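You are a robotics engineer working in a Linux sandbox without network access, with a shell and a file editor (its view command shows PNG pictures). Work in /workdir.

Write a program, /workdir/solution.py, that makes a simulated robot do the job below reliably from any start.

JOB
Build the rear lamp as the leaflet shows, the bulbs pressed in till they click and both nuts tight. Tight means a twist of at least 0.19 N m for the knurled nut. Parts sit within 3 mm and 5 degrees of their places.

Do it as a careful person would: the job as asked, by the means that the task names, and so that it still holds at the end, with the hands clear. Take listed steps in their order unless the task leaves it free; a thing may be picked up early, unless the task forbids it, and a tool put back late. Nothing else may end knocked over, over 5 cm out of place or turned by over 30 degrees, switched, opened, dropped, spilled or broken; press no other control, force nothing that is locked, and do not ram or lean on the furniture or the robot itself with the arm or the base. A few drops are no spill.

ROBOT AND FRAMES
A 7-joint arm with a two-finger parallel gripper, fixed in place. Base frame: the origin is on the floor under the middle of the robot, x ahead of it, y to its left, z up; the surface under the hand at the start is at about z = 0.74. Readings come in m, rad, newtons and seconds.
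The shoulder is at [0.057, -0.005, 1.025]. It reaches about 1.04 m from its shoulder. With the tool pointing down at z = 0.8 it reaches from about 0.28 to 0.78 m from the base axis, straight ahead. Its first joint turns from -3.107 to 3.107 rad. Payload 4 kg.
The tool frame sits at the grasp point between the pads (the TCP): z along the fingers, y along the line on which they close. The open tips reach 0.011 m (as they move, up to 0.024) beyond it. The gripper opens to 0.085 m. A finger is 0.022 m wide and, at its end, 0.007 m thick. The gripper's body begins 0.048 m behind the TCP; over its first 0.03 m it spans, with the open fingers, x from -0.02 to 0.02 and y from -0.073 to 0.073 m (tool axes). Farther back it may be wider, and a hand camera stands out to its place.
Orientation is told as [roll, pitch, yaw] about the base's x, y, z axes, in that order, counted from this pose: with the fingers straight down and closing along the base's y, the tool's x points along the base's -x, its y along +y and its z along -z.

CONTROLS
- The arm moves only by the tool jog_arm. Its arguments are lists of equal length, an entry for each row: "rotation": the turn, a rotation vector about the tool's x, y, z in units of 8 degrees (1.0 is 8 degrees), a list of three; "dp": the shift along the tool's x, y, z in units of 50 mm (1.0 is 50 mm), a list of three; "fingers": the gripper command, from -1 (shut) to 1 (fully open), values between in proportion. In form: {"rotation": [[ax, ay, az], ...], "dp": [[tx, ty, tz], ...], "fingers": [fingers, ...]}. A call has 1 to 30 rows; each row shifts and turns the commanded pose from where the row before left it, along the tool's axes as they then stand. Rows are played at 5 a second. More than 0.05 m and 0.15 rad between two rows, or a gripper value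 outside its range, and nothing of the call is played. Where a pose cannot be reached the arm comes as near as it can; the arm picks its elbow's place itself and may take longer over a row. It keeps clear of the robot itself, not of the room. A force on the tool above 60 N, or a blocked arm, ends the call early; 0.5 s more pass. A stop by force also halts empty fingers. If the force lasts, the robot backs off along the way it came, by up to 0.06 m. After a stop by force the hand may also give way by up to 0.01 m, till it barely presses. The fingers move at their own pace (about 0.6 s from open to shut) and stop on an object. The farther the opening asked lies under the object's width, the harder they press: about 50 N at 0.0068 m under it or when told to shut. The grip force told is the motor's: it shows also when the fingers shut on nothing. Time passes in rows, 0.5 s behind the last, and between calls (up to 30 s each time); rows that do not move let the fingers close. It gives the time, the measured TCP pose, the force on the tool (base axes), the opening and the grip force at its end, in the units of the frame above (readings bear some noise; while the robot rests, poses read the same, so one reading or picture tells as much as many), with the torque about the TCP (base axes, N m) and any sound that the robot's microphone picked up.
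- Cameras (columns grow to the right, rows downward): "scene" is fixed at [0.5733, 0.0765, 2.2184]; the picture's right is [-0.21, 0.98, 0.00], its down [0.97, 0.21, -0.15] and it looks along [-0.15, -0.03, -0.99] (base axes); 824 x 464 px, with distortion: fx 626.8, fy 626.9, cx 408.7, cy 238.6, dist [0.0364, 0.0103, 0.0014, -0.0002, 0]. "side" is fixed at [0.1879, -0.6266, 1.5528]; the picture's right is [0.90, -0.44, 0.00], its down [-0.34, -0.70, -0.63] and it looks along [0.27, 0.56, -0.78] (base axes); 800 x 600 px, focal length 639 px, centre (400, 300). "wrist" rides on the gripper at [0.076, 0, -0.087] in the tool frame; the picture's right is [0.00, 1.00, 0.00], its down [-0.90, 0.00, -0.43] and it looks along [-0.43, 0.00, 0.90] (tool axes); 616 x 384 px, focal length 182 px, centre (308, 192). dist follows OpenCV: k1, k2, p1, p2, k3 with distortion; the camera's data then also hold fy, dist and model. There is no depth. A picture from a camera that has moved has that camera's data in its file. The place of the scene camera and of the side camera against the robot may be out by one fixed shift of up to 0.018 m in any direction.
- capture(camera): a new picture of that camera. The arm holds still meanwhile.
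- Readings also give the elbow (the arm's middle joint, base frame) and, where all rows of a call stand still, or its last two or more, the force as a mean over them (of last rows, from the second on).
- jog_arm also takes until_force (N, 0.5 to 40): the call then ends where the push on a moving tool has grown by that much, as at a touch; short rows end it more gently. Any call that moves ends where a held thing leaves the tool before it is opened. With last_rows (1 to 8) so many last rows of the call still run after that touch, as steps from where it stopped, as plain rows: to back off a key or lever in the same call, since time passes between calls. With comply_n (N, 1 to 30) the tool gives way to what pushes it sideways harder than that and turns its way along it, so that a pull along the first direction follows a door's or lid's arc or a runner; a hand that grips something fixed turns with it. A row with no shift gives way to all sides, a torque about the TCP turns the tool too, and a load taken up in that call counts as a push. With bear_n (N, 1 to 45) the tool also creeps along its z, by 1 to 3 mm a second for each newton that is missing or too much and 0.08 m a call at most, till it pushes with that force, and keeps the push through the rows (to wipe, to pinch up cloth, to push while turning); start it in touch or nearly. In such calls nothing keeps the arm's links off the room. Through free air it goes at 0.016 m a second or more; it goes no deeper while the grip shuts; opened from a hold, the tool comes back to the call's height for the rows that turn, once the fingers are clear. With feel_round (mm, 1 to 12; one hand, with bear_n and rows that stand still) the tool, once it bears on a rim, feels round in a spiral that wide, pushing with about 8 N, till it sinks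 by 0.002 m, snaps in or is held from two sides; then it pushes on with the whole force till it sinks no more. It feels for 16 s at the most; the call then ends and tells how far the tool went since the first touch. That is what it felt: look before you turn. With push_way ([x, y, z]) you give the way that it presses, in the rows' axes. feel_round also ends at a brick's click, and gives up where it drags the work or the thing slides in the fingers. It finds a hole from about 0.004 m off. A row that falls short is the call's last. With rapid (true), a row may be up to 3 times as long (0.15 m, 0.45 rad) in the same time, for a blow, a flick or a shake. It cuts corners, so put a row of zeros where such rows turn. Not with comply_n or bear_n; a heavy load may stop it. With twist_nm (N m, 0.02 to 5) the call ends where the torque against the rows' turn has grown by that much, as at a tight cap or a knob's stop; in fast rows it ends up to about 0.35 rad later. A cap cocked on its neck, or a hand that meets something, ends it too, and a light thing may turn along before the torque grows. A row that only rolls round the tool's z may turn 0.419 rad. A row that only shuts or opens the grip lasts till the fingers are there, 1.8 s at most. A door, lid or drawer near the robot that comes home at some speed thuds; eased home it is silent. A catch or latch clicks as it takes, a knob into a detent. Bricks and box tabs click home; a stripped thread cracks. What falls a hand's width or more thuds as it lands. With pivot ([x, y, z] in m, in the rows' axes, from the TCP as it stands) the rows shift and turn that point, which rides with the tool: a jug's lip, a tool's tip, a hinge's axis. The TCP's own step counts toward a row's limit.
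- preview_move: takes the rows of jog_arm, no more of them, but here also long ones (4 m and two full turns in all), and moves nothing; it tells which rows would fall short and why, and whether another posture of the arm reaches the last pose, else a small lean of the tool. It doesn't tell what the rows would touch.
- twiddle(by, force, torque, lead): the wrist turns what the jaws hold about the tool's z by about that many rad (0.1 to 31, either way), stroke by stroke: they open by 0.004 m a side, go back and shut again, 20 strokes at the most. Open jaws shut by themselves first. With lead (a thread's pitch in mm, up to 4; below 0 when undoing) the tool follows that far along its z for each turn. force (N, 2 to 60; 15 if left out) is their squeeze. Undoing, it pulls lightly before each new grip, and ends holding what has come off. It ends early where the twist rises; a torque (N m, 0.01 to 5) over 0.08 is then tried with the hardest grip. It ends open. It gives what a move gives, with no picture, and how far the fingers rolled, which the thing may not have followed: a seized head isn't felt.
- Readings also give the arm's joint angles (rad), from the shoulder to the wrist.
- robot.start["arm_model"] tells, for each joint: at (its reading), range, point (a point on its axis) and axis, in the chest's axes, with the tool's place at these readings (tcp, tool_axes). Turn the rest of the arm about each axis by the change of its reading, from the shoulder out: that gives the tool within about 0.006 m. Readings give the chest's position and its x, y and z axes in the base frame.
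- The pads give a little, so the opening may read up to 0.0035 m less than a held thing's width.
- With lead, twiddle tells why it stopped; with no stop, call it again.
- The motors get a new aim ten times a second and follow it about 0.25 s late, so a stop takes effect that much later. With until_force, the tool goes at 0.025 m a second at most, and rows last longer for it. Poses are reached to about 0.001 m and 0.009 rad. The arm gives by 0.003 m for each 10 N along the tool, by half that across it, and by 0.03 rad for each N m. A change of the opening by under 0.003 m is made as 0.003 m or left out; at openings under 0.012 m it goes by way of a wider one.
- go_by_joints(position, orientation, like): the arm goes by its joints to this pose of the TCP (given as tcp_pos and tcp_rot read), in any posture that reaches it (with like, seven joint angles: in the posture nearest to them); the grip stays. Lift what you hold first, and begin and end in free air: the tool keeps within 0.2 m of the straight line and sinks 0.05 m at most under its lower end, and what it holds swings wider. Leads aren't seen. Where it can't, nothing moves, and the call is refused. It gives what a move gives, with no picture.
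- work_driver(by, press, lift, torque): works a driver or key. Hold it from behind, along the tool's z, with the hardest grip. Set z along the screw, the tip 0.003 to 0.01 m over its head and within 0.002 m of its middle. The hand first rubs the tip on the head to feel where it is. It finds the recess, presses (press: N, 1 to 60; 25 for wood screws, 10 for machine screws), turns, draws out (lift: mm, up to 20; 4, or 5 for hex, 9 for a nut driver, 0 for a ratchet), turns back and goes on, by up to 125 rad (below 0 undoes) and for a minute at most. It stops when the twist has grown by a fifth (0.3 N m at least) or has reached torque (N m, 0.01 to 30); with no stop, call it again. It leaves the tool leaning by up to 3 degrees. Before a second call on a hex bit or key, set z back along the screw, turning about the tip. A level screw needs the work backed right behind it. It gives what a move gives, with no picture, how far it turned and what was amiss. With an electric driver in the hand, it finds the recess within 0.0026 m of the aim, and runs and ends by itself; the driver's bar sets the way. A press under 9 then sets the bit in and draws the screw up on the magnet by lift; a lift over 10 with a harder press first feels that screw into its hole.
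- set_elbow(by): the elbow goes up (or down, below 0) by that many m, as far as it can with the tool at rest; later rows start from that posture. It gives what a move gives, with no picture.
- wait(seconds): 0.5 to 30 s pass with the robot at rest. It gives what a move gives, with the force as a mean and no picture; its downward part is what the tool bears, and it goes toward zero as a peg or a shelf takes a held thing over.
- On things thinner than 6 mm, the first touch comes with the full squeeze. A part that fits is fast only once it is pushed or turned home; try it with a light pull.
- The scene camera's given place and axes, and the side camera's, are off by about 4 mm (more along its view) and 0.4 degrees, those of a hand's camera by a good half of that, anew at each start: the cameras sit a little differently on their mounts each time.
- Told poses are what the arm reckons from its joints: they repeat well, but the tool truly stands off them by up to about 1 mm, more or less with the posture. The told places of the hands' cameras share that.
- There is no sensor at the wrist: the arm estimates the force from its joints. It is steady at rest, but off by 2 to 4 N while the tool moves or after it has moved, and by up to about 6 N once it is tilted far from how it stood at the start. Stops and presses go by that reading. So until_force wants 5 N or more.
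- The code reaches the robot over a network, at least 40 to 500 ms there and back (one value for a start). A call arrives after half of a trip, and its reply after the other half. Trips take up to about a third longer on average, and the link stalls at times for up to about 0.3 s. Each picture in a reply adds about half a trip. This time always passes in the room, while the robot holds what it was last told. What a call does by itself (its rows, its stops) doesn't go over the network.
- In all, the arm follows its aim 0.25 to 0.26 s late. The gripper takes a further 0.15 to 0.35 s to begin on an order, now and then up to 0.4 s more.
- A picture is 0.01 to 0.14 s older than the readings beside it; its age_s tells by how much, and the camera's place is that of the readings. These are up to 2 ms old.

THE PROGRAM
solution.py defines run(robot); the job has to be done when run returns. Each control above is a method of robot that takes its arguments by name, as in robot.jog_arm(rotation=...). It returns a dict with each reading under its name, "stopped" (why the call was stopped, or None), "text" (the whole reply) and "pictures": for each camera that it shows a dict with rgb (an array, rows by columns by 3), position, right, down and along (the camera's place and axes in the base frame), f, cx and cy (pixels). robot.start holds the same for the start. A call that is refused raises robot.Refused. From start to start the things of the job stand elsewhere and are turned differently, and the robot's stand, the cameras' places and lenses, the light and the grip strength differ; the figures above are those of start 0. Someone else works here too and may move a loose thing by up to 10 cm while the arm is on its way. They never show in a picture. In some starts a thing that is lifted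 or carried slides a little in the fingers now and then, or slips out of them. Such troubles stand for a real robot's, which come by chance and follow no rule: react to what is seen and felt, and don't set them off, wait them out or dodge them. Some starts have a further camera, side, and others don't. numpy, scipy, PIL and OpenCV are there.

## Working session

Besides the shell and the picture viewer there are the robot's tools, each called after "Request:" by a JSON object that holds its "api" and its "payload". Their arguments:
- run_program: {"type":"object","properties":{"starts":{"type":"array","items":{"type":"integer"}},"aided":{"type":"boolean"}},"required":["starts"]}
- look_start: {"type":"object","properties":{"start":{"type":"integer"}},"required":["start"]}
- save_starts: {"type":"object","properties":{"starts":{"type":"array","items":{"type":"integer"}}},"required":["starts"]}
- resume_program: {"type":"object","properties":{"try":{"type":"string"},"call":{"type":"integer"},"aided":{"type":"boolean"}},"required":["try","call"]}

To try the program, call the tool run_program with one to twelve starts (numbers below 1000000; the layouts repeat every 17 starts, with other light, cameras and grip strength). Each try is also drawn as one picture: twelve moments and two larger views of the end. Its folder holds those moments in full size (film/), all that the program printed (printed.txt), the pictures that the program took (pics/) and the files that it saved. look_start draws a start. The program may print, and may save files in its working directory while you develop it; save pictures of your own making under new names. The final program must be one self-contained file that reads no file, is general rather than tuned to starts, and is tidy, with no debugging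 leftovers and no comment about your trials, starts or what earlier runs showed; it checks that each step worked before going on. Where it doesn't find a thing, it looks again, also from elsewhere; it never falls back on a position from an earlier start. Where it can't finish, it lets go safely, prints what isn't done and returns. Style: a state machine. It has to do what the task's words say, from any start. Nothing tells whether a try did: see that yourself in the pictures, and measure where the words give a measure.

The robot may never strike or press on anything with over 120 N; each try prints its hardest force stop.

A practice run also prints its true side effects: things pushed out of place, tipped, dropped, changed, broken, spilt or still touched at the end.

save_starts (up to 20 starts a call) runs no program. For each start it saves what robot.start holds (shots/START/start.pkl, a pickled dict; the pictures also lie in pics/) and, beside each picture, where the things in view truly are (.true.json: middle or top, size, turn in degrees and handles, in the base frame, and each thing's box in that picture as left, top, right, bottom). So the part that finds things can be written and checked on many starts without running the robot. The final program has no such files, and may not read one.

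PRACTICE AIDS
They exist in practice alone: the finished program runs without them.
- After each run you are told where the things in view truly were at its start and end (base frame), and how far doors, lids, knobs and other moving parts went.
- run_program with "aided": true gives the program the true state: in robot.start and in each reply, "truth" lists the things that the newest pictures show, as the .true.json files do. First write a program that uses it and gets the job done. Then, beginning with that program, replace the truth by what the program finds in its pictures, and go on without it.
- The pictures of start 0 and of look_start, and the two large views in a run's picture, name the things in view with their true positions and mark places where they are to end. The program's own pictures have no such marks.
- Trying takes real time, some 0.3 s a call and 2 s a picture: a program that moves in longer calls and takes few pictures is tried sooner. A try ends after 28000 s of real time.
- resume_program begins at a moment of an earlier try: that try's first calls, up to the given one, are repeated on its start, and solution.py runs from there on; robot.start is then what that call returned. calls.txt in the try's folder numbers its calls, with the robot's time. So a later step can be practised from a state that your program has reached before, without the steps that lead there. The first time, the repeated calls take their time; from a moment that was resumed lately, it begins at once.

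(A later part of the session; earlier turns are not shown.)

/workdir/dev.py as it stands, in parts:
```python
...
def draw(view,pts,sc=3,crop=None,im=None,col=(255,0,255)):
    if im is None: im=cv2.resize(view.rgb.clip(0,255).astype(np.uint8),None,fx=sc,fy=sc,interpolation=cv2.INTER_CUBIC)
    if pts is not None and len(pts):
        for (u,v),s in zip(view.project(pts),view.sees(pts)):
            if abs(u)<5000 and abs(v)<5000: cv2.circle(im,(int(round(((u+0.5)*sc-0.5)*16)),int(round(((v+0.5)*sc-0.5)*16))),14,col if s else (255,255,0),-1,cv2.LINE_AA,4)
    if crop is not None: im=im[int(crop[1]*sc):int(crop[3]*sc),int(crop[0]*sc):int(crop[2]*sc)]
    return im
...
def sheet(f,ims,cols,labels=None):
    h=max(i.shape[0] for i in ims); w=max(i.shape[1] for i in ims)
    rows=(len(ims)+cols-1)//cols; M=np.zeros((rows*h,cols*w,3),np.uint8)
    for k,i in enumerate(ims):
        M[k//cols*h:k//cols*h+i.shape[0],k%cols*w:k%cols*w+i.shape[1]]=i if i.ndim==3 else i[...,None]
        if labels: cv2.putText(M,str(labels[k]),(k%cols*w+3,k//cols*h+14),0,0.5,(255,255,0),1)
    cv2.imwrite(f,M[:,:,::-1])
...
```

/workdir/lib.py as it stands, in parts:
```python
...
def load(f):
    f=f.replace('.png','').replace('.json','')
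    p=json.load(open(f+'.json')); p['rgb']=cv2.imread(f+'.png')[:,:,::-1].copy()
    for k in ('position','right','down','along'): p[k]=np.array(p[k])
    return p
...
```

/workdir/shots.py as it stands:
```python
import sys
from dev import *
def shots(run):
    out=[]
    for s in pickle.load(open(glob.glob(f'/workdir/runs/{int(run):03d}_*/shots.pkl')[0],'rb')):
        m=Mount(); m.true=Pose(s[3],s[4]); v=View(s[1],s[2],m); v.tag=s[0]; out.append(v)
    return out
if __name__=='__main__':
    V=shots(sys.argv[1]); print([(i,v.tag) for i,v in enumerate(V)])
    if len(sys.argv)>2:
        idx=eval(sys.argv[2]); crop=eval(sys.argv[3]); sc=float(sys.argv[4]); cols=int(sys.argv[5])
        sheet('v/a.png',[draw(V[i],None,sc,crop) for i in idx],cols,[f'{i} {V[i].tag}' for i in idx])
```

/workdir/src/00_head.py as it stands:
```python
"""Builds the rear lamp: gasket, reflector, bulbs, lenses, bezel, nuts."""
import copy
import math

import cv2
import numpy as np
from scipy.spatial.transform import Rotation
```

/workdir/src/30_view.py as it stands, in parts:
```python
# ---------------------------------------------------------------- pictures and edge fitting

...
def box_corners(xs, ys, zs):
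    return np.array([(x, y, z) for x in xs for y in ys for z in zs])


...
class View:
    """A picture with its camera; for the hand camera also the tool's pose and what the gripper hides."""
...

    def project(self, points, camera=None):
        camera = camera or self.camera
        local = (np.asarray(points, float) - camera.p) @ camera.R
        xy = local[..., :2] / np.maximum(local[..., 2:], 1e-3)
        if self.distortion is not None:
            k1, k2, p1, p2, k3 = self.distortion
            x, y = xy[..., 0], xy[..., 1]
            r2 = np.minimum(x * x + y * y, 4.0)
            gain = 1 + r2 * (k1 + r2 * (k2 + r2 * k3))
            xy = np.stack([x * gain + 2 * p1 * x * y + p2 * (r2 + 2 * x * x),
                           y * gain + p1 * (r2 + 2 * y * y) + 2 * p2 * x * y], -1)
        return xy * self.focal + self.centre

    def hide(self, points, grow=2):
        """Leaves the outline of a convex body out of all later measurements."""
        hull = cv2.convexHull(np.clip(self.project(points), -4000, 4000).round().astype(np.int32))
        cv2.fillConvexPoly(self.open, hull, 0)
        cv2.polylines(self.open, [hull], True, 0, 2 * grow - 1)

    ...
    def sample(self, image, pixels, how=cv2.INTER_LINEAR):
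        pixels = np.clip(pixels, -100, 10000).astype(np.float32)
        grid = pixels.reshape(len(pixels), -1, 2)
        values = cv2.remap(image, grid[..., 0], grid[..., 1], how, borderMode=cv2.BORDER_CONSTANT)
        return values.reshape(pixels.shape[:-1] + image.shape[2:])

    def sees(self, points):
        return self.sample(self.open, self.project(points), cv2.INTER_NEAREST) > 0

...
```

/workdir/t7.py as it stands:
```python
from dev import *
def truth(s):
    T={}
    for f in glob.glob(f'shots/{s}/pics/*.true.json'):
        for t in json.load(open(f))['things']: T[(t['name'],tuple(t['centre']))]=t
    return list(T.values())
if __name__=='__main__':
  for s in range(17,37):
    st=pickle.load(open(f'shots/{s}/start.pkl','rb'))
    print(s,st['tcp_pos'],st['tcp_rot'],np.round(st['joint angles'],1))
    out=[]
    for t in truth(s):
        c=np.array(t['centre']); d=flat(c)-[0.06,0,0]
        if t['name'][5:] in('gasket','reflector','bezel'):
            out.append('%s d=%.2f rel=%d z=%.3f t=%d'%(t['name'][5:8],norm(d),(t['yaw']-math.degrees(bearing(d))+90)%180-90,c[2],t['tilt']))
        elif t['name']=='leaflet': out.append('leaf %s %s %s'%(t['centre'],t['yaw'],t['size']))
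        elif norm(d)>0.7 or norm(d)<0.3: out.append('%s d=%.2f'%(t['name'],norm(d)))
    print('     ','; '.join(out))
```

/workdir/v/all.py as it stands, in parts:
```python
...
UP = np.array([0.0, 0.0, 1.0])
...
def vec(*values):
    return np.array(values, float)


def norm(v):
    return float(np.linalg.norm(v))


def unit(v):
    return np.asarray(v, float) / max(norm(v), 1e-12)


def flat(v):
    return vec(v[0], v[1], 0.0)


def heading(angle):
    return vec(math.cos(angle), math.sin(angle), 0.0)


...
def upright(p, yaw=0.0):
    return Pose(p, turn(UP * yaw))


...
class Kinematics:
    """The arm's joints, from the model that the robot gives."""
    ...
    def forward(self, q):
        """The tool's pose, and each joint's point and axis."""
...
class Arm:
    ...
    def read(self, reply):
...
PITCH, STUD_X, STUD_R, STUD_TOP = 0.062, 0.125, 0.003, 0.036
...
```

View /workdir/v/a.png

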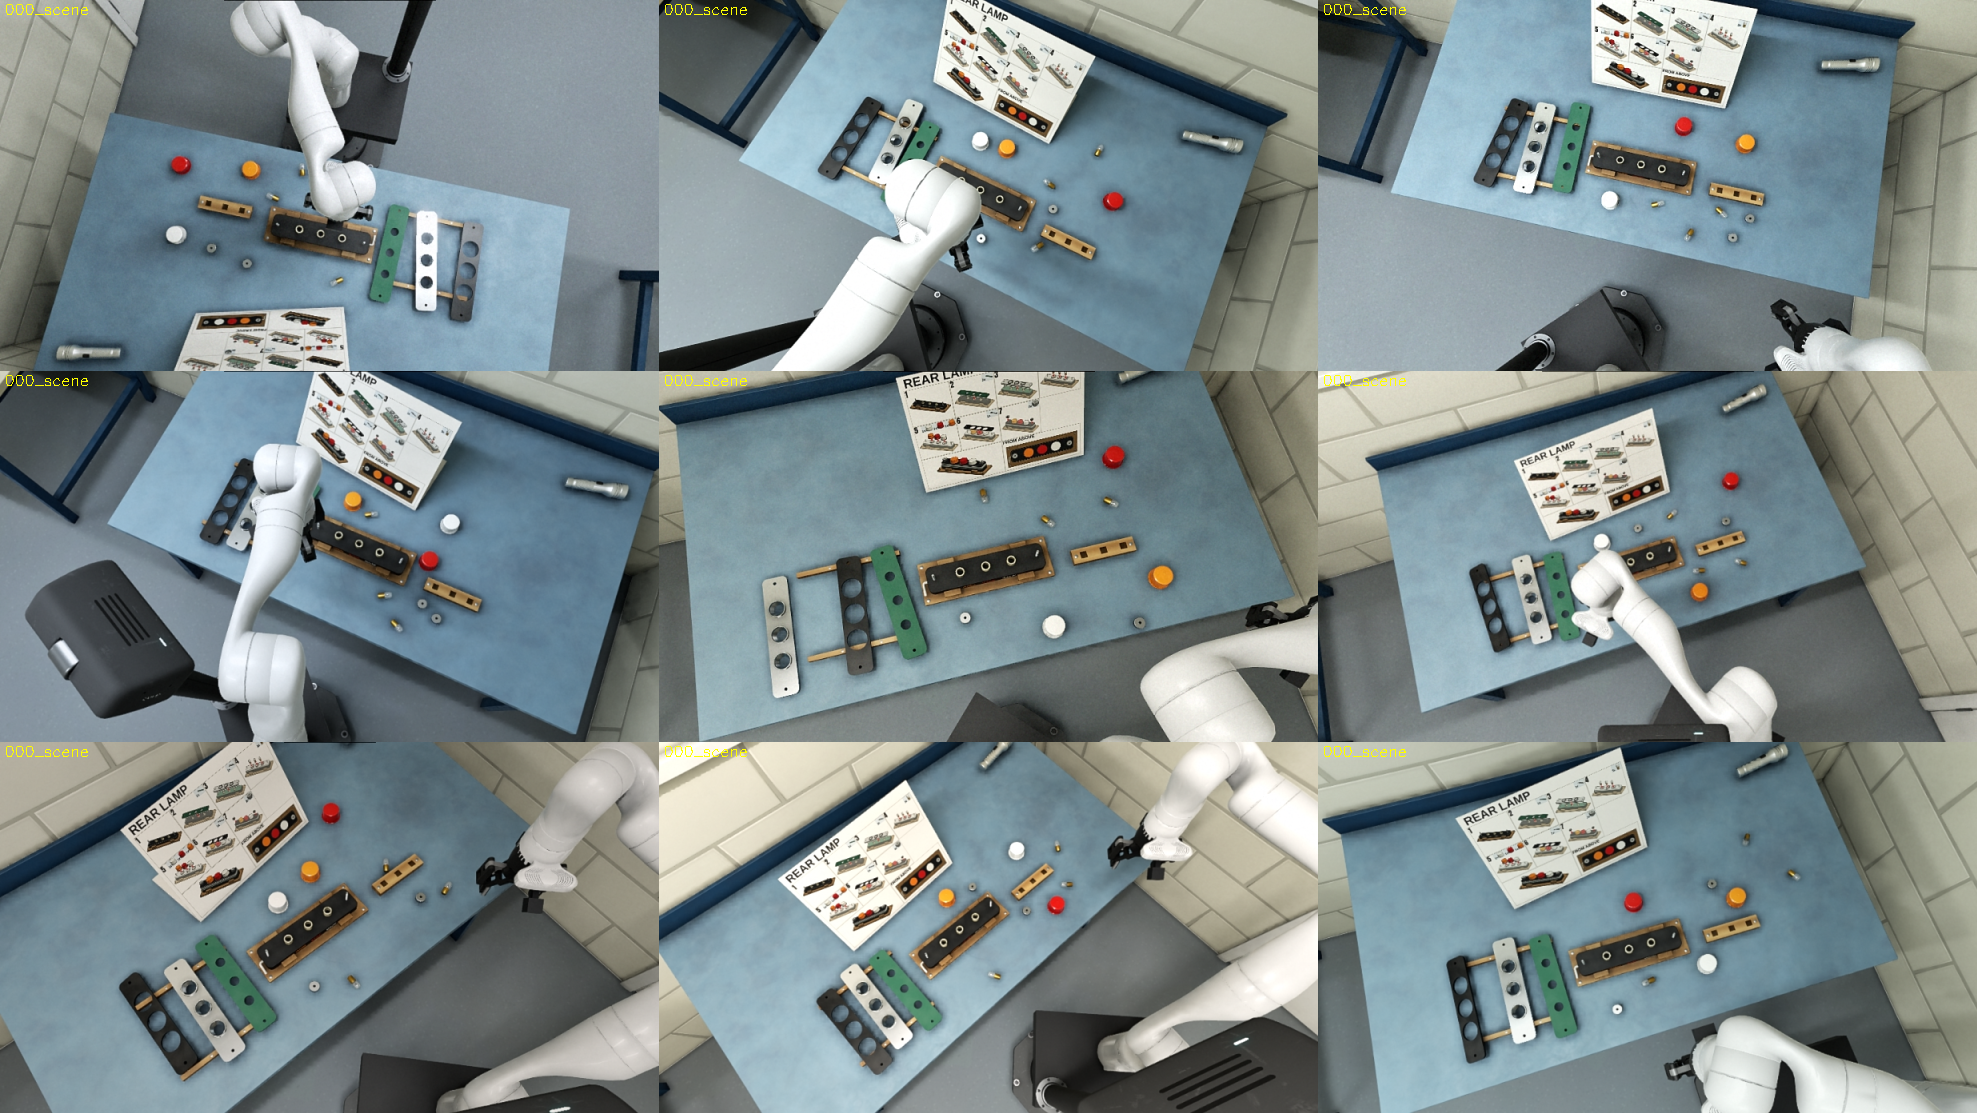

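View /workdir/v/b.png

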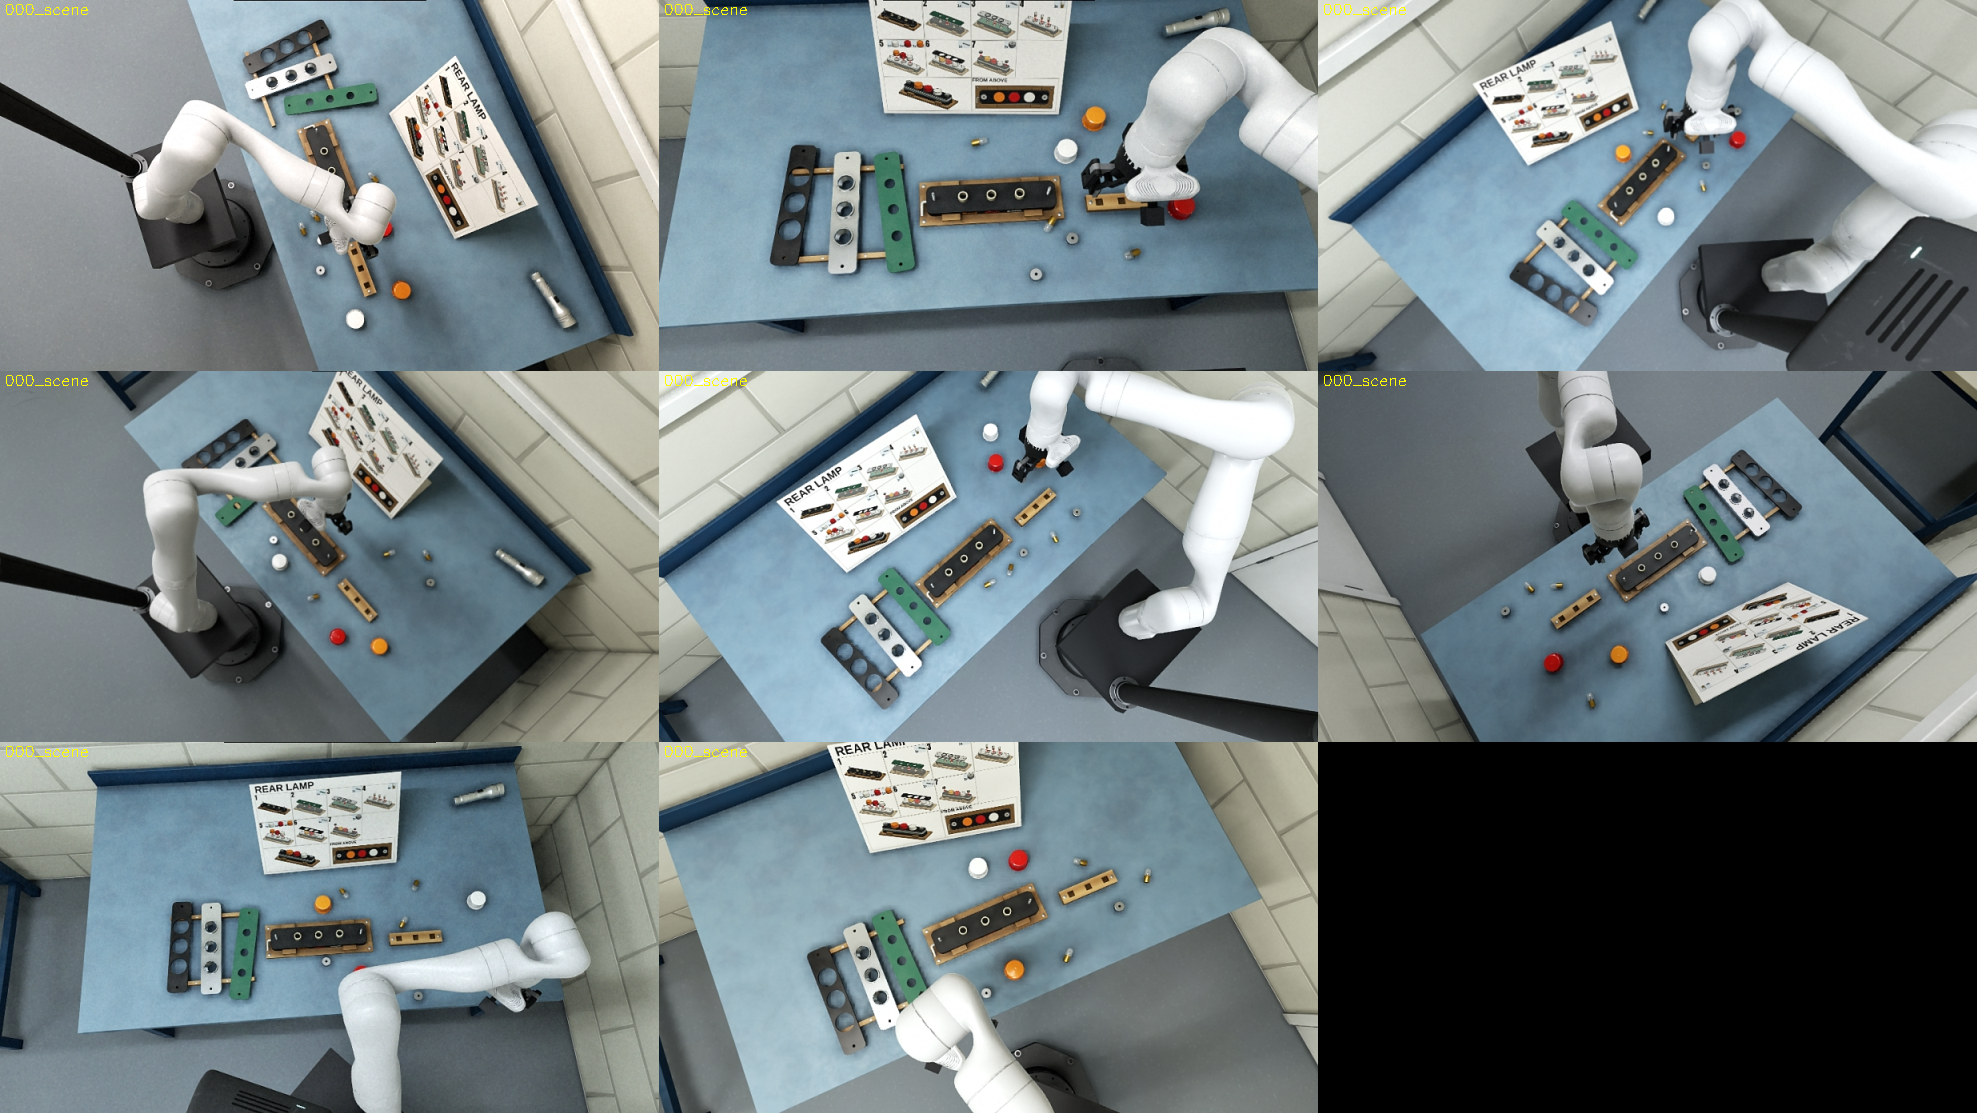

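```bash
cd /workdir; cat > src/35_stencil.py <<'EOF'
# ---------------------------------------------------------------- finding things by colour and shape

TABLE = 0.74
BENCH_RGB = vec(110, 140, 156)


def ramp(x, start, end):
    return np.clip((x - start) / (end - start), 0, 1)


def bench_colour(view):
    """The colour of the bench top in this picture: the bluest of the common ones."""
    spots = np.array([heading(a) * r + UP * TABLE for a in np.arange(-1.2, 1.7, 0.02) for r in np.arange(0.25, 0.95, 0.01)])
    colours = view.sample(view.rgb, view.project(spots[view.sees(spots)]))
    colours = colours[colours.sum(1) > 150]
    if len(colours) < 50:
        return BENCH_RGB
    blue = (colours[:, 2] - colours[:, 0]) / (colours.sum(1) + 30)
    middle = np.sort(blue)[int(0.88 * len(blue))]
    for _ in range(4):
        middle = blue[abs(blue - middle) < 0.025].mean()
    return np.median(colours[abs(blue - middle) < 0.025], 0)


def tints_of(view):
    """For each kind of surface, how much every pixel looks like it, from 0 to 1."""
    r, g, b = cv2.split(cv2.GaussianBlur(view.rgb, (0, 0), 0.6) * (BENCH_RGB / bench_colour(view)).astype(np.float32))
    total = r + g + b + 30
    warm, leafy, light = (r - b) / total, (2 * g - r - b) / total, (r + g + b) / float(BENCH_RGB.sum())
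    plain = ramp(abs(leafy - 0.02), 0.13, 0.07)
    grey = plain * ramp(warm, -0.08, -0.045) * ramp(warm, 0.13, 0.07)
    tints = {"bench": plain * ramp(warm, -0.045, -0.075),
             "grey": grey,
             "dark": grey * ramp(light, 1.15, 0.75),
             "pale": grey * ramp(light, 0.75, 1.15),
             "white": grey * ramp(light, 1.0, 1.4),
             "green": ramp(leafy, 0.1, 0.17) * ramp(warm, 0.06, 0.0),
             "amber": ramp(warm, 0.24, 0.34) * ramp(leafy, -0.3, -0.15) * ramp(light, 0.45, 0.7),
             "red": ramp(leafy, -0.15, -0.3),
             "wood": ramp(warm, 0.04, 0.12) * ramp(leafy, -0.25, -0.12),
             "brass": ramp(warm, 0.0, 0.14) * ramp(leafy, 0.02, 0.08)}
    return {**tints, **{"no " + name: 1 - tint for name, tint in tints.items()}}


class Stencil:
    """How a thing looks from above. Each layer is (tint, region(x, y), weight); the score is their product."""

    def __init__(self, half, cell, yaws, least, *layers):
        self.half, self.cell, self.yaws, self.least, self.layers = half, cell, yaws, least, layers

    def grid(self, radius):
        ticks = np.arange(-math.ceil(radius / self.cell), math.ceil(radius / self.cell) + 1) * self.cell
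        return np.meshgrid(ticks, ticks, indexing="ij")

    def find(self, view, centre, radius, most=6):
        """The best places within radius of centre and at its height, as (score, pose), best first."""
        x, y = self.grid(radius + self.half)
        pixels = view.project(np.stack([x, y, 0 * x], -1) + centre)
        seen = view.sample(view.open, pixels, cv2.INTER_NEAREST).astype(np.float32)
        plans = [view.sample(view.tints[tint], pixels) * seen for tint, _, _ in self.layers]
        u, v = self.grid(self.half)
        best, best_yaw = np.zeros_like(seen), np.zeros_like(seen)
        for yaw in self.yaws:
            score = (np.hypot(x, y) < radius).astype(np.float32)
            along, across = u * math.cos(yaw) + v * math.sin(yaw), v * math.cos(yaw) - u * math.sin(yaw)
            for plan, (_, region, weight) in zip(plans, self.layers):
                mask = region(along, across).astype(np.float32)
                tint, share = (cv2.filter2D(image, -1, mask / mask.sum()) for image in (plan, seen))
                score *= np.clip(tint / np.maximum(0.7 * share + 0.3, 0.6), 0, 1) ** weight
            best_yaw[score > best] = yaw
            best = np.maximum(best, score)
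        found = []
        while len(found) < most and best.max() > self.least:
            at = np.unravel_index(best.argmax(), best.shape)
            found.append((float(best[at]), upright(centre + vec(x[at], y[at], 0), best_yaw[at])))
            best[np.hypot(x - x[at], y - y[at]) < min(self.half, 0.05)] = 0
        return found


def disc(inner, outer, places=(0.0,)):
    return lambda x, y: sum((inner <= np.hypot(x - at, y)) & (np.hypot(x - at, y) < outer) for at in places) > 0


def strip(half_x, y_from, y_to):
    return lambda x, y: (abs(x) < half_x) & (y_from <= abs(y)) & (abs(y) < y_to)


def without(region, gap):
    return lambda x, y: region(x, y) & ~gap(x, y)


HALF_TURN = np.radians(np.arange(0, 180, 5))


EOF
python3 - <<'EOF'
import re
p='/workdir/src/30_view.py'; s=open(p).read()
s=s.replace('''    def project(self, points, camera=None):''','''    @functools.cached_property
    def tints(self):
        return tints_of(self)

    def project(self, points, camera=None):''')
open(p,'w').write(s)
p='/workdir/src/00_head.py'; s=open(p).read()
s=s.replace('import copy\n','import copy\nimport functools\n'); open(p,'w').write(s)
EOF
cat > t11.py <<'EOF'
from dev import *
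import time
W=(-PITCH,0,PITCH)
def plate_st(tint,win,least=0.3):
    return Stencil(0.15,0.004,HALF_TURN,least,(tint,without(strip(0.135,0,0.026),disc(0,win+0.003,W)),1.5),('no '+tint,disc(0,win*0.8,W),0.7),('bench',strip(0.13,0.034,0.044),0.5))
ST={'housing':(Stencil(0.17,0.004,HALF_TURN,0.2,('dark',without(strip(0.135,0,0.028),disc(0,0.015,W)),2),('wood',strip(0.16,0.036,0.054),0.7),('no bench',disc(0,0.022,W),1),('no dark',strip(0.16,0.036,0.054),0.5)),0.772),
 'gasket':(plate_st('green',0.0118),0.758),'reflector':(plate_st('pale',0.0175),0.764),'bezel':(plate_st('dark',0.0238),0.758),
 'amber':(Stencil(0.05,0.002,[0],0.2,('amber',disc(0,0.021),2),('no wood',disc(0.036,0.048),1)),0.765),
 'red':(Stencil(0.05,0.002,[0],0.2,('red',disc(0,0.021),2),('no red',disc(0.036,0.048),1)),0.765),
 'white':(Stencil(0.05,0.002,[0],0.2,('white',disc(0,0.021),2),('bench',disc(0.036,0.048),0.5),('no pale',disc(0.036,0.048),1)),0.765),
 'nut':(Stencil(0.03,0.0015,[0],0.2,('grey',disc(0.004,0.012),1.5),('bench',disc(0.021,0.029),1),('no wood',disc(0,0.022),2)),0.754),
 'bulb':(Stencil(0.025,0.0015,[0],0.1,('brass',disc(0,0.007),1),('no wood',disc(0.014,0.024),1.5),('bench',disc(0.014,0.024),0.5)),0.749),
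 'leaflet':(Stencil(0.24,0.005,np.radians(np.arange(0,360,4)),0.2,('white',lambda x,y:(abs(y)<0.205)&(x>0)&(x<0.025),1),('no bench',lambda x,y:(abs(y)<0.2)&(x>0)&(x<0.1),2),('bench',lambda x,y:(abs(y)<0.22)&(x<0)&(x>-0.03),1),('bench',lambda x,y:(abs(y)>0.215)&(abs(y)<0.235)&(abs(x)<0.015),0.3)),0.74)}
def ball(c,r): return c+r*np.array([unit(p) for p in box_corners((-1,0,1),(-1,0,1),(-1,0,1)) if any(p)])
def hide_arm(v,st):
    kin=Kinematics(st); tool,pts,_=kin.forward(st['joint angles'])
    ch=[(vec(0.03,0,0.74),0.13),(kin.shoulder,0.08),(pts[3],0.08),(pts[5],0.07),(tool((0.02,0,-0.15)),0.085),(tool((0,0,-0.03)),0.08)]
    for a,b in zip(ch,ch[1:]): v.hide(np.vstack([ball(*a),ball(*b)]))
from t7 import truth
if __name__=='__main__':
  ims=[]
  for s in eval(sys.argv[1]):
    st=pickle.load(open(f'shots/{s}/start.pkl','rb')); v=View(st['pictures'][sys.argv[2]]); hide_arm(v,st); T=truth(s)
    t0=time.time(); out=[]
    im=draw(v,None,1); im[v.open==0]//=2
    for n in ['housing','leaflet']+[k for k in ST if k not in('housing','leaflet')]:
        S,z=ST[n]; F=S.find(v,vec(0.45,0.15,z),0.75)
        tt=[vec(*t['centre']) for t in T if n in t['name']]
        if n=='leaflet':
            F=[f for f in F if f[1].R[:,0]@f[1].p>0]
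            if F: 
                v.hide(F[0][1](np.vstack([box_corners((0,0.2),(-0.215,0.215),(0,)),box_corners((0.08,0.2),(-0.215,0.215),(0.275,))])))
                im=draw(v,F[0][1](np.array([(0,y,0) for y in np.linspace(-.21,.21,40)])),1,im=im); im[v.open==0]//=2
        if n=='housing' and F:
            v.hide(F[0][1](box_corners((-.15,.15),(-.035,.035),(-0.02,0.0))))
        out.append(n+' '+' '.join('%.2f%s'%(sc,('(%d)'%(1000*min(norm(flat(P.p-c)) for c in tt)) if min(norm(flat(P.p-c)) for c in tt)<0.04 else 'X') if tt and n!='leaflet' else '') for sc,P in F[:(3 if len(tt)<2 else 5)]))
        for sc,P in F[:{'nut':2,'bulb':3}.get(n,1)]:
            u=v.project(P.p); cv2.putText(im,n[:3],(int(u[0]),int(u[1])),0,0.4,(255,0,255),1)
    print(s,'|'.join(out),'%.1fs'%(time.time()-t0)); ims.append(cv2.resize(im,None,fx=.75,fy=.75,interpolation=cv2.INTER_AREA))
  sheet('v/a.png',ims[:12],3)
EOF
python3 t11.py "range(17)" scene
```

```text
0 housing 0.21|leaflet 0.50 0.38 0.37|gasket 0.85(10) 0.43X 0.42X|reflector 0.71(12) 0.42X 0.34X|bezel 0.35(8)|amber 0.99(13)|red 0.99(15)|white 1.00(14) 0.62X 0.35X|nut 1.00(13) 1.00(13) 0.78X 0.77X 0.77X|bulb 0.89(5) 0.88(13) 0.17X 12.8s
1 housing |leaflet 0.67 0.54 0.47|gasket |reflector 0.53(8)|bezel 0.86(8) 0.41X 0.32X|amber 0.90(9)|red 0.97(12)|white 0.99(7) 0.66X 0.29X|nut 0.99(9) 0.80X 0.79X 0.79X 0.78X|bulb 0.91(19) 0.90(18) 0.90(11) 0.22X 0.17X 12.8s
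2 housing 0.70 0.42 0.40|leaflet 0.64 0.46 0.42|gasket 0.76(15) 0.37X 0.36X|reflector 0.85(14) 0.36X 0.35X|bezel 0.91(14) 0.34X|amber 0.90(13)|red 1.00(18)|white 1.00(12) 0.58X 0.57X|nut 0.97(12) 0.96(13) 0.80X 0.78X 0.78X|bulb 0.91(14) 0.90(2) 0.86(10) 0.25X 0.22X 13.0s
3 housing 0.55 0.40 0.33|leaflet 0.48 0.40|gasket |reflector |bezel 0.58(13) 0.39X 0.36X|amber 0.92(16)|red 0.99(17)|white 0.98(13)|nut 1.00(16) 0.99(16) 0.80X 0.77X 0.76X|bulb 0.91(18) 0.91(8) 0.85(10) 0.20X 0.16X 12.8s
4 housing 0.73 0.41 0.41|leaflet 0.61 0.42 0.38|gasket 0.81(14) 0.41X 0.40X|reflector 0.95(20) 0.35X 0.35X|bezel 0.87(15)|amber 0.93(12)|red 0.97(12)|white 1.00(12) 0.74X 0.53X|nut 0.99(14) 0.94(14) 0.82X 0.81X 0.80X|bulb 0.93(13) 0.92(9) 0.91(19) 0.25X 0.24X 13.1s
5 housing |leaflet 0.61 0.46 0.45|gasket 0.44(4)|reflector 0.86(6) 0.38X 0.35X|bezel 0.76(3) 0.39X 0.37X|amber 0.91(7)|red 0.97(15)|white 0.58X 0.55X 0.33X|nut 1.00(7) 0.99(5) 0.80X 0.74X 0.71X|bulb 0.90(9) 0.87(6) 0.87(16) 0.19X 0.17X 13.3s
6 housing 0.72 0.43 0.41|leaflet 0.66 0.44|gasket 0.80(10) 0.40X 0.39X|reflector 0.88(11) 0.38X 0.36X|bezel 0.83(12) 0.37X|amber 0.88(9)|red 0.99(11)|white 0.98(10) 0.60X 0.57X|nut 0.99(12) 0.99(11) 0.79X 0.76X 0.60X|bulb 0.92(21) 0.92(13) 0.53(11) 0.23X 0.22X 12.9s
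7 housing 0.70 0.41 0.38|leaflet 0.72 0.65 0.51|gasket 0.78(7) 0.39X 0.38X|reflector 0.89(11) 0.38X 0.36X|bezel 0.87(11) 0.30X|amber 0.80(1)|red 0.97(6)|white 0.99(5) 0.60X 0.58X|nut 0.99(6) 0.99(6) 0.81X 0.80X 0.78X|bulb 0.90(6) 0.89(5) 0.89(5) 0.23X 0.23X 13.3s
8 housing 0.77 0.44 0.42|leaflet 0.64 0.58|gasket 0.80(5) 0.42X 0.40X|reflector 0.89(5) 0.36X 0.36X|bezel 0.70(3) 0.36X 0.30X|amber 0.93(1)|red 1.00(4)|white 1.00(1) 0.59X 0.58X|nut 1.00(5) 0.99(3) 0.80X 0.71X 0.68X|bulb 0.90(15) 0.87(14) 0.84(13) 0.17X 0.16X 13.7s
9 housing |leaflet 0.57 0.47|gasket 0.78(13) 0.39X 0.36X|reflector 0.83(16) 0.35X 0.35X|bezel 0.87(15)|amber 0.98(11)|red |white 1.00(8) 0.57X 0.56X|nut 0.98(11) 0.80X 0.79X 0.79X 0.79X|bulb 0.48(20) 0.20X 0.17X 0.15X 0.13X 13.7s
10 housing 0.73 0.42 0.42|leaflet 0.72 0.59 0.51|gasket 0.84(18) 0.43X 0.41X|reflector 0.84(20) 0.36X 0.34X|bezel 0.92(25) 0.36X 0.34X|amber 0.88(19)|red |white 0.99(21) 0.62X 0.59X|nut 1.00(19) 0.99(18) 0.80X 0.80X 0.78X|bulb 0.92(28) 0.91(13) 0.38(20) 0.22X 0.20X 13.7s
11 housing 0.66 0.49 0.42|leaflet 0.70 0.61 0.46|gasket 0.75(16) 0.37X 0.37X|reflector 0.90(14) 0.36X 0.36X|bezel 0.81(15)|amber 0.83(18)|red 0.85(18)|white 1.00(15) 0.58X 0.45X|nut 0.97(12) 0.79X 0.75X 0.73X 0.69X|bulb 0.85(21) 0.85(22) 0.23X 0.23X 0.20X 14.3s
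12 housing 0.33 0.23|leaflet 0.37|gasket |reflector |bezel 0.51(5) 0.31X|amber 0.98(6)|red 1.00(7) 0.26X|white 1.00(8) 0.39X 0.27X|nut 1.00(6) 1.00(7) 0.77X 0.61X 0.60X|bulb 0.90(16) 0.90(11) 0.87(3) 0.12X 0.11X 13.4s
13 housing 0.75 0.46 0.41|leaflet 0.60 0.54|gasket 0.89(9) 0.43X 0.41X|reflector 0.89(8) 0.37X 0.36X|bezel 0.88(12)|amber |red 0.88(14)|white 0.95(14) 0.59X 0.59X|nut 0.98(7) 0.98(6) 0.81X 0.80X 0.79X|bulb 0.90(18) 0.88(12) 0.87(9) 0.23X 0.17X 13.7s
14 housing 0.59 0.34 0.33|leaflet 0.48|gasket 0.80(8) 0.39X 0.38X|reflector 0.80(8) 0.34X 0.33X|bezel 0.93(7) 0.34X 0.31X|amber 1.00(9)|red 1.00(12)|white 1.00(8) 0.58X 0.56X|nut 0.99(9) 0.98(7) 0.79X 0.78X 0.78X|bulb 0.93(17) 0.93(16) 0.92(17) 0.13X 0.13X 13.3s
15 housing 0.71 0.43 0.40|leaflet 0.62|gasket 0.70(13) 0.37X 0.36X|reflector 0.88(15) 0.36X 0.35X|bezel 0.85(11) 0.35X 0.32X|amber 0.94(10)|red |white 0.97(8) 0.61X 0.58X|nut 0.79X 0.76X 0.76X 0.75X 0.73X|bulb 0.91(5) 0.90(19) 0.87(21) 0.25X 0.23X 13.3s
16 housing 0.69 0.42 0.41|leaflet 0.66 0.45 0.43|gasket 0.48(8)|reflector 0.75(4) 0.46X 0.35X|bezel 0.80(4) 0.31X|amber 0.68(6)|red 0.98(8)|white 1.00(7) 0.53X 0.36X|nut 0.99(9) 0.79X 0.79X 0.78X 0.78X|bulb 0.93(16) 0.92(18) 0.90(16) 0.39X 0.27X 13.5s
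```

View /workdir/v/a.png

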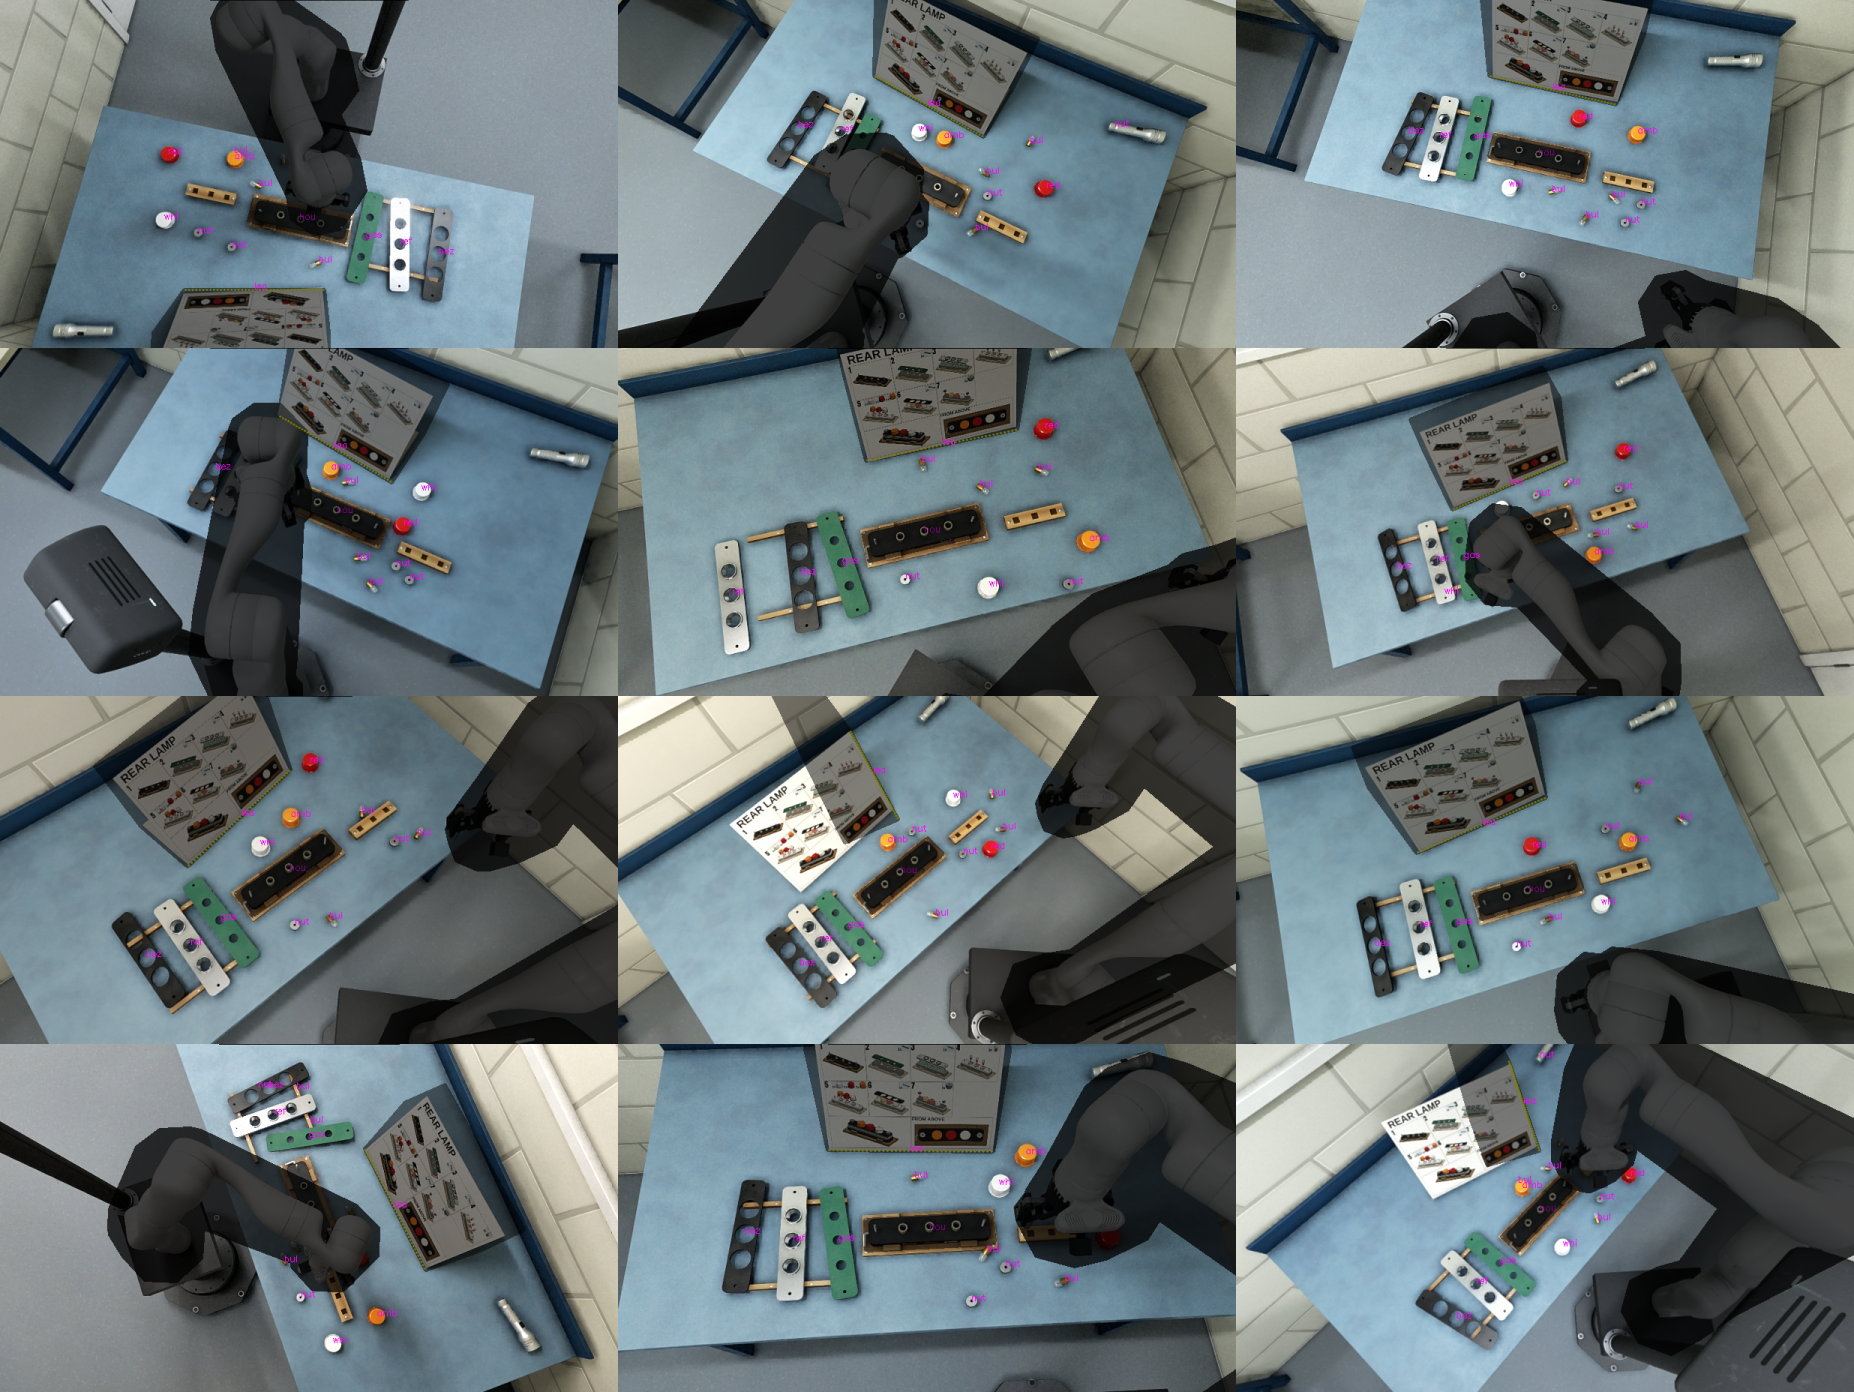

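```bash
cd /workdir; cat exp/e8.py; cut -c1-420 runs/013_start0/printed.txt | head -60; grep -h -m3 -i "snap" runs/00[789]*/printed.txt | cut -c1-400 | head -5; tail -5 runs/013_start0/calls.txt | cut -c1-200; ls runs/013_start0
```

```text
def brief(arm):
    print('   |',[l for l in arm.reply['text'].splitlines() if l.split(':')[0] not in ('clock','tcp_pos','tcp_rot','wrist_force','torque','width','gripper_force','joint angles','elbow','chest position','chest axes')])
def run(robot):
    x=X(robot); x.known(); arm=x.arm; x.look()
    yaw=lambda:[(t['yaw'],t['centre'][2]) for t in x.true('nut')]
    def probe(T,sign=1):
        arm.grip(0.0); arm.rest(); t0=arm.reply['torque'][2]
        for k in range(10):
            arm.play([arm.aim@Pose(R=turn(UP*sign*0.01))]*1); arm.rest(); print('  probe',k,round(arm.reply['torque'][2]-t0,2),yaw(),round(arm.pose.yaw,3))
            if abs(arm.reply['torque'][2]-t0)>T: break
        arm.grip(0.038)
    arm.call('twiddle',by=31,force=15,torque=0.2,lead=1.0); print(0.2,yaw()); brief(arm)
    if not arm.stopped: arm.call('twiddle',by=31,force=15,torque=0.2,lead=1.0); print(0.2,yaw()); brief(arm)
    probe(0.35)
    for T in (0.25,0.3,0.4,0.5,0.7,1.0,1.5):
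        arm.call('twiddle',by=3,force=15,torque=T,lead=1.0); print(T,yaw()); brief(arm); arm.opening=arm.width
        if arm.heard: break
0.2 [(13.0, 0.802), (-117.0, 0.748)]
   | ['mean force: [-0.34, -0.05, 0.18]', 'fingers rolled: 13.701', 'strokes: 7', 'stopped: the twist at the wrist rose to the torque asked for']
  probe 0 0.07 [(13.0, 0.802), (-117.0, 0.748)] -1.088
  probe 1 0.07 [(12.0, 0.802), (-117.0, 0.748)] -1.098
  probe 2 0.05 [(12.0, 0.802), (-117.0, 0.748)] -1.109
  probe 3 0.0 [(11.0, 0.802), (-117.0, 0.748)] -1.116
  probe 4 0.02 [(11.0, 0.802), (-117.0, 0.748)] -1.126
  probe 5 0.01 [(10.0, 0.802), (-117.0, 0.748)] -1.136
  probe 6 -0.03 [(10.0, 0.802), (-117.0, 0.748)] -1.145
  probe 7 0.0 [(9.0, 0.802), (-117.0, 0.748)] -1.156
  probe 8 0.05 [(9.0, 0.802), (-117.0, 0.748)] -1.164
  probe 9 0.05 [(8.0, 0.802), (-117.0, 0.748)] -1.175
0.25 [(4.0, 0.802), (-117.0, 0.748)]
   | ['mean force: [0.61, 1.15, 1.31]', 'fingers rolled: 0.017', 'strokes: 2', 'stopped: the twist at the wrist rose to the torque asked for']
0.3 [(1.0, 0.802), (-117.0, 0.748)]
   | ['mean force: [-0.56, 0.8, 0.56]', 'fingers rolled: 0.017', 'strokes: 2', 'stopped: the twist at the wrist rose to the torque asked for']
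0.4 [(-9.0, 0.802), (-117.0, 0.748)]
   | ['mean force: [0.43, -0.4, 1.35]', 'fingers rolled: 0.035', 'strokes: 2', 'stopped: the twist at the wrist rose to the torque asked for']
0.5 [(-23.0, 0.801), (-117.0, 0.748)]
   | ['mean force: [0.82, 0.15, 0.49]', 'fingers rolled: 0.017', 'strokes: 2', 'stopped: the twist at the wrist rose to the torque asked for']
0.7 [(-55.0, 0.801), (-117.0, 0.748)]
   | ['mean force: [0.72, 0.97, 0.69]', 'fingers rolled: 3.002', 'strokes: 3']
1.0 [(-67.0, 0.801), (-117.0, 0.748)]
   | ['mean force: [0.59, -0.06, 0.27]', 'fingers rolled: 3.002', 'strokes: 2']
1.5 [(-76.0, 0.801), (-117.0, 0.748)]
   | ['mean force: [0.27, 0.12, 1.04]', 'fingers rolled: 3.002', 'strokes: 3']
press t 199.3 p [ 0.4913 -0.0126  0.8339] err [ 0.8 -0.1 16.3] [ -1. -12.   1.] F [-5.7  0.7 35.3] T [0.18, 0.0, 0.1] w 0.0 39.6 q [-0.13  0.57 -0.13  1.87  0.11  0.7  -0.07] None heard: snap
     {'heard': 'snap'}
   | ['heard: snap']
[-5.8 -1.1 29.1] heard: snap
422 856.8 s twiddle
423 869.3 s twiddle
424 890.7 s twiddle
425 909.8 s twiddle
426 934.6 s twiddle
calls.txt
film
film.png
pics
printed.txt
solution.py
```

```bash
cd /workdir; for r in 5 6 7 8 9 10 11 12; do python3 shots.py $r 2>&1 | cut -c1-900; done; python3 - <<'EOF'
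import pickle
st=pickle.load(open('/workdir/shots/0/start.pkl','rb')); print(st.keys()); print({k:(v if k!='rgb' else v.shape) for k,v in st['pictures']['wrist'].items()})
EOF
```

```text
[(0, 'housing'), (1, 'housing'), (2, 'housing'), (3, 'housing'), (4, 'housing'), (5, 'housing'), (6, 'housing'), (7, 'housing'), (8, 'housing'), (9, 'housing'), (10, 'stud'), (11, 'stud'), (12, 'lens'), (13, 'lens'), (14, 'white'), (15, 'nut'), (16, 'nut'), (17, 'bulb'), (18, 'bulb'), (19, 'bulb'), (20, 'holder'), (21, 'holder'), (22, 'refl'), (23, 'refl'), (24, 'refl'), (25, 'gask'), (26, 'bez'), (27, 'grip'), (28, 'grip'), (29, 'grip'), (30, 'grip'), (31, 'grip'), (32, 'grip'), (33, 'grip'), (34, 'grip')]
[(0, 'cal'), (1, 'cal'), (2, 'cal'), (3, 'gasket'), (4, 'beside'), (5, 'over'), (6, 'over'), (7, 'over'), (8, 'over'), (9, 'over'), (10, 'threaded'), (11, 'down'), (12, 'done'), (13, 'reflector'), (14, 'beside'), (15, 'over'), (16, 'over'), (17, 'over'), (18, 'threaded'), (19, 'down'), (20, 'done')]
[(0, 'bulb'), (1, 'pre'), (2, 'at'), (3, 'gripped'), (4, 'lifted'), (5, 'over'), (6, 'over'), (7, 'over'), (8, 'in'), (9, 'open'), (10, 'back'), (11, 'above'), (12, 'pressed'), (13, 'after')]
Traceback (most recent call last):
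  File "/workdir/shots.py", line 9, in <module>
    V=shots(sys.argv[1]); print([(i,v.tag) for i,v in enumerate(V)])
  File "/workdir/shots.py", line 5, in shots
    for s in pickle.load(open(glob.glob(f'/workdir/runs/{int(run):03d}_*/shots.pkl')[0],'rb')):
                              ~~~~~~~~~~~~~~~~~~~~~~~~~~~~~~~~~~~~~~~~~~~~~~~~~~~~~~^^^
IndexError: list index out of range
[(0, 'bulb'), (1, 'pre'), (2, 'at'), (3, 'lifted'), (4, 'over'), (5, 'in'), (6, 'open'), (7, 'back'), (8, 'after')]
[(0, 'bulb'), (1, 'at'), (2, 'left'), (3, 'bulb'), (4, 'pre'), (5, 'at'), (6, 'lifted'), (7, 'over'), (8, 'over'), (9, 'in'), (10, 'open'), (11, 'back'), (12, 'after'), (13, 'lens'), (14, 'at'), (15, 'lifted'), (16, 'over'), (17, 'over'), (18, 'in'), (19, 'after'), (20, 'lens'), (21, 'at'), (22, 'lifted'), (23, 'over'), (24, 'over'), (25, 'over'), (26, 'in'), (27, 'after'), (28, 'lens'), (29, 'at'), (30, 'lifted'), (31, 'over'), (32, 'in'), (33, 'after'), (34, 'bezel'), (35, 'beside'), (36, 'over'), (37, 'over'), (38, 'over'), (39, 'over'), (40, 'over'), (41, 'threaded'), (42, 'down'), (43, 'done')]
[(0, 'nut'), (1, 'at'), (2, 'at'), (3, 'lifted'), (4, 'high'), (5, 'over'), (6, 'over'), (7, 'over'), (8, 'in'), (9, 'tw'), (10, 'tw'), (11, 'tw'), (12, 'tw'), (13, 'tw')]
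[(0, ''), (1, 'nut'), (2, 'at'), (3, 'at'), (4, 'lifted'), (5, 'high'), (6, 'over'), (7, 'over'), (8, 'over'), (9, 'in'), (10, 'tw'), (11, 'tw'), (12, 'tw'), (13, 'tw'), (14, 'tw'), (15, 'tw'), (16, 'tw'), (17, 'tw'), (18, 'side')]
dict_keys(['stopped', 'text', 'clock', 'tcp_pos', 'tcp_rot', 'wrist_force', 'torque', 'width', 'gripper_force', 'joint angles', 'elbow', 'chest position', 'chest axes', 'pictures', 'arm_model'])
{'position': array([0.3761, 0.0837, 1.1945]), 'right': array([-3.0e-04,  1.0e+00,  1.1e-03]), 'down': array([ 9.025e-01, -1.000e-04,  4.306e-01]), 'along': array([ 0.4306,  0.0011, -0.9025]), 'f': 182.5, 'cx': 308.0, 'cy': 192.0, 'age_s': 0.112, 'rgb': (384, 616, 3)}
```

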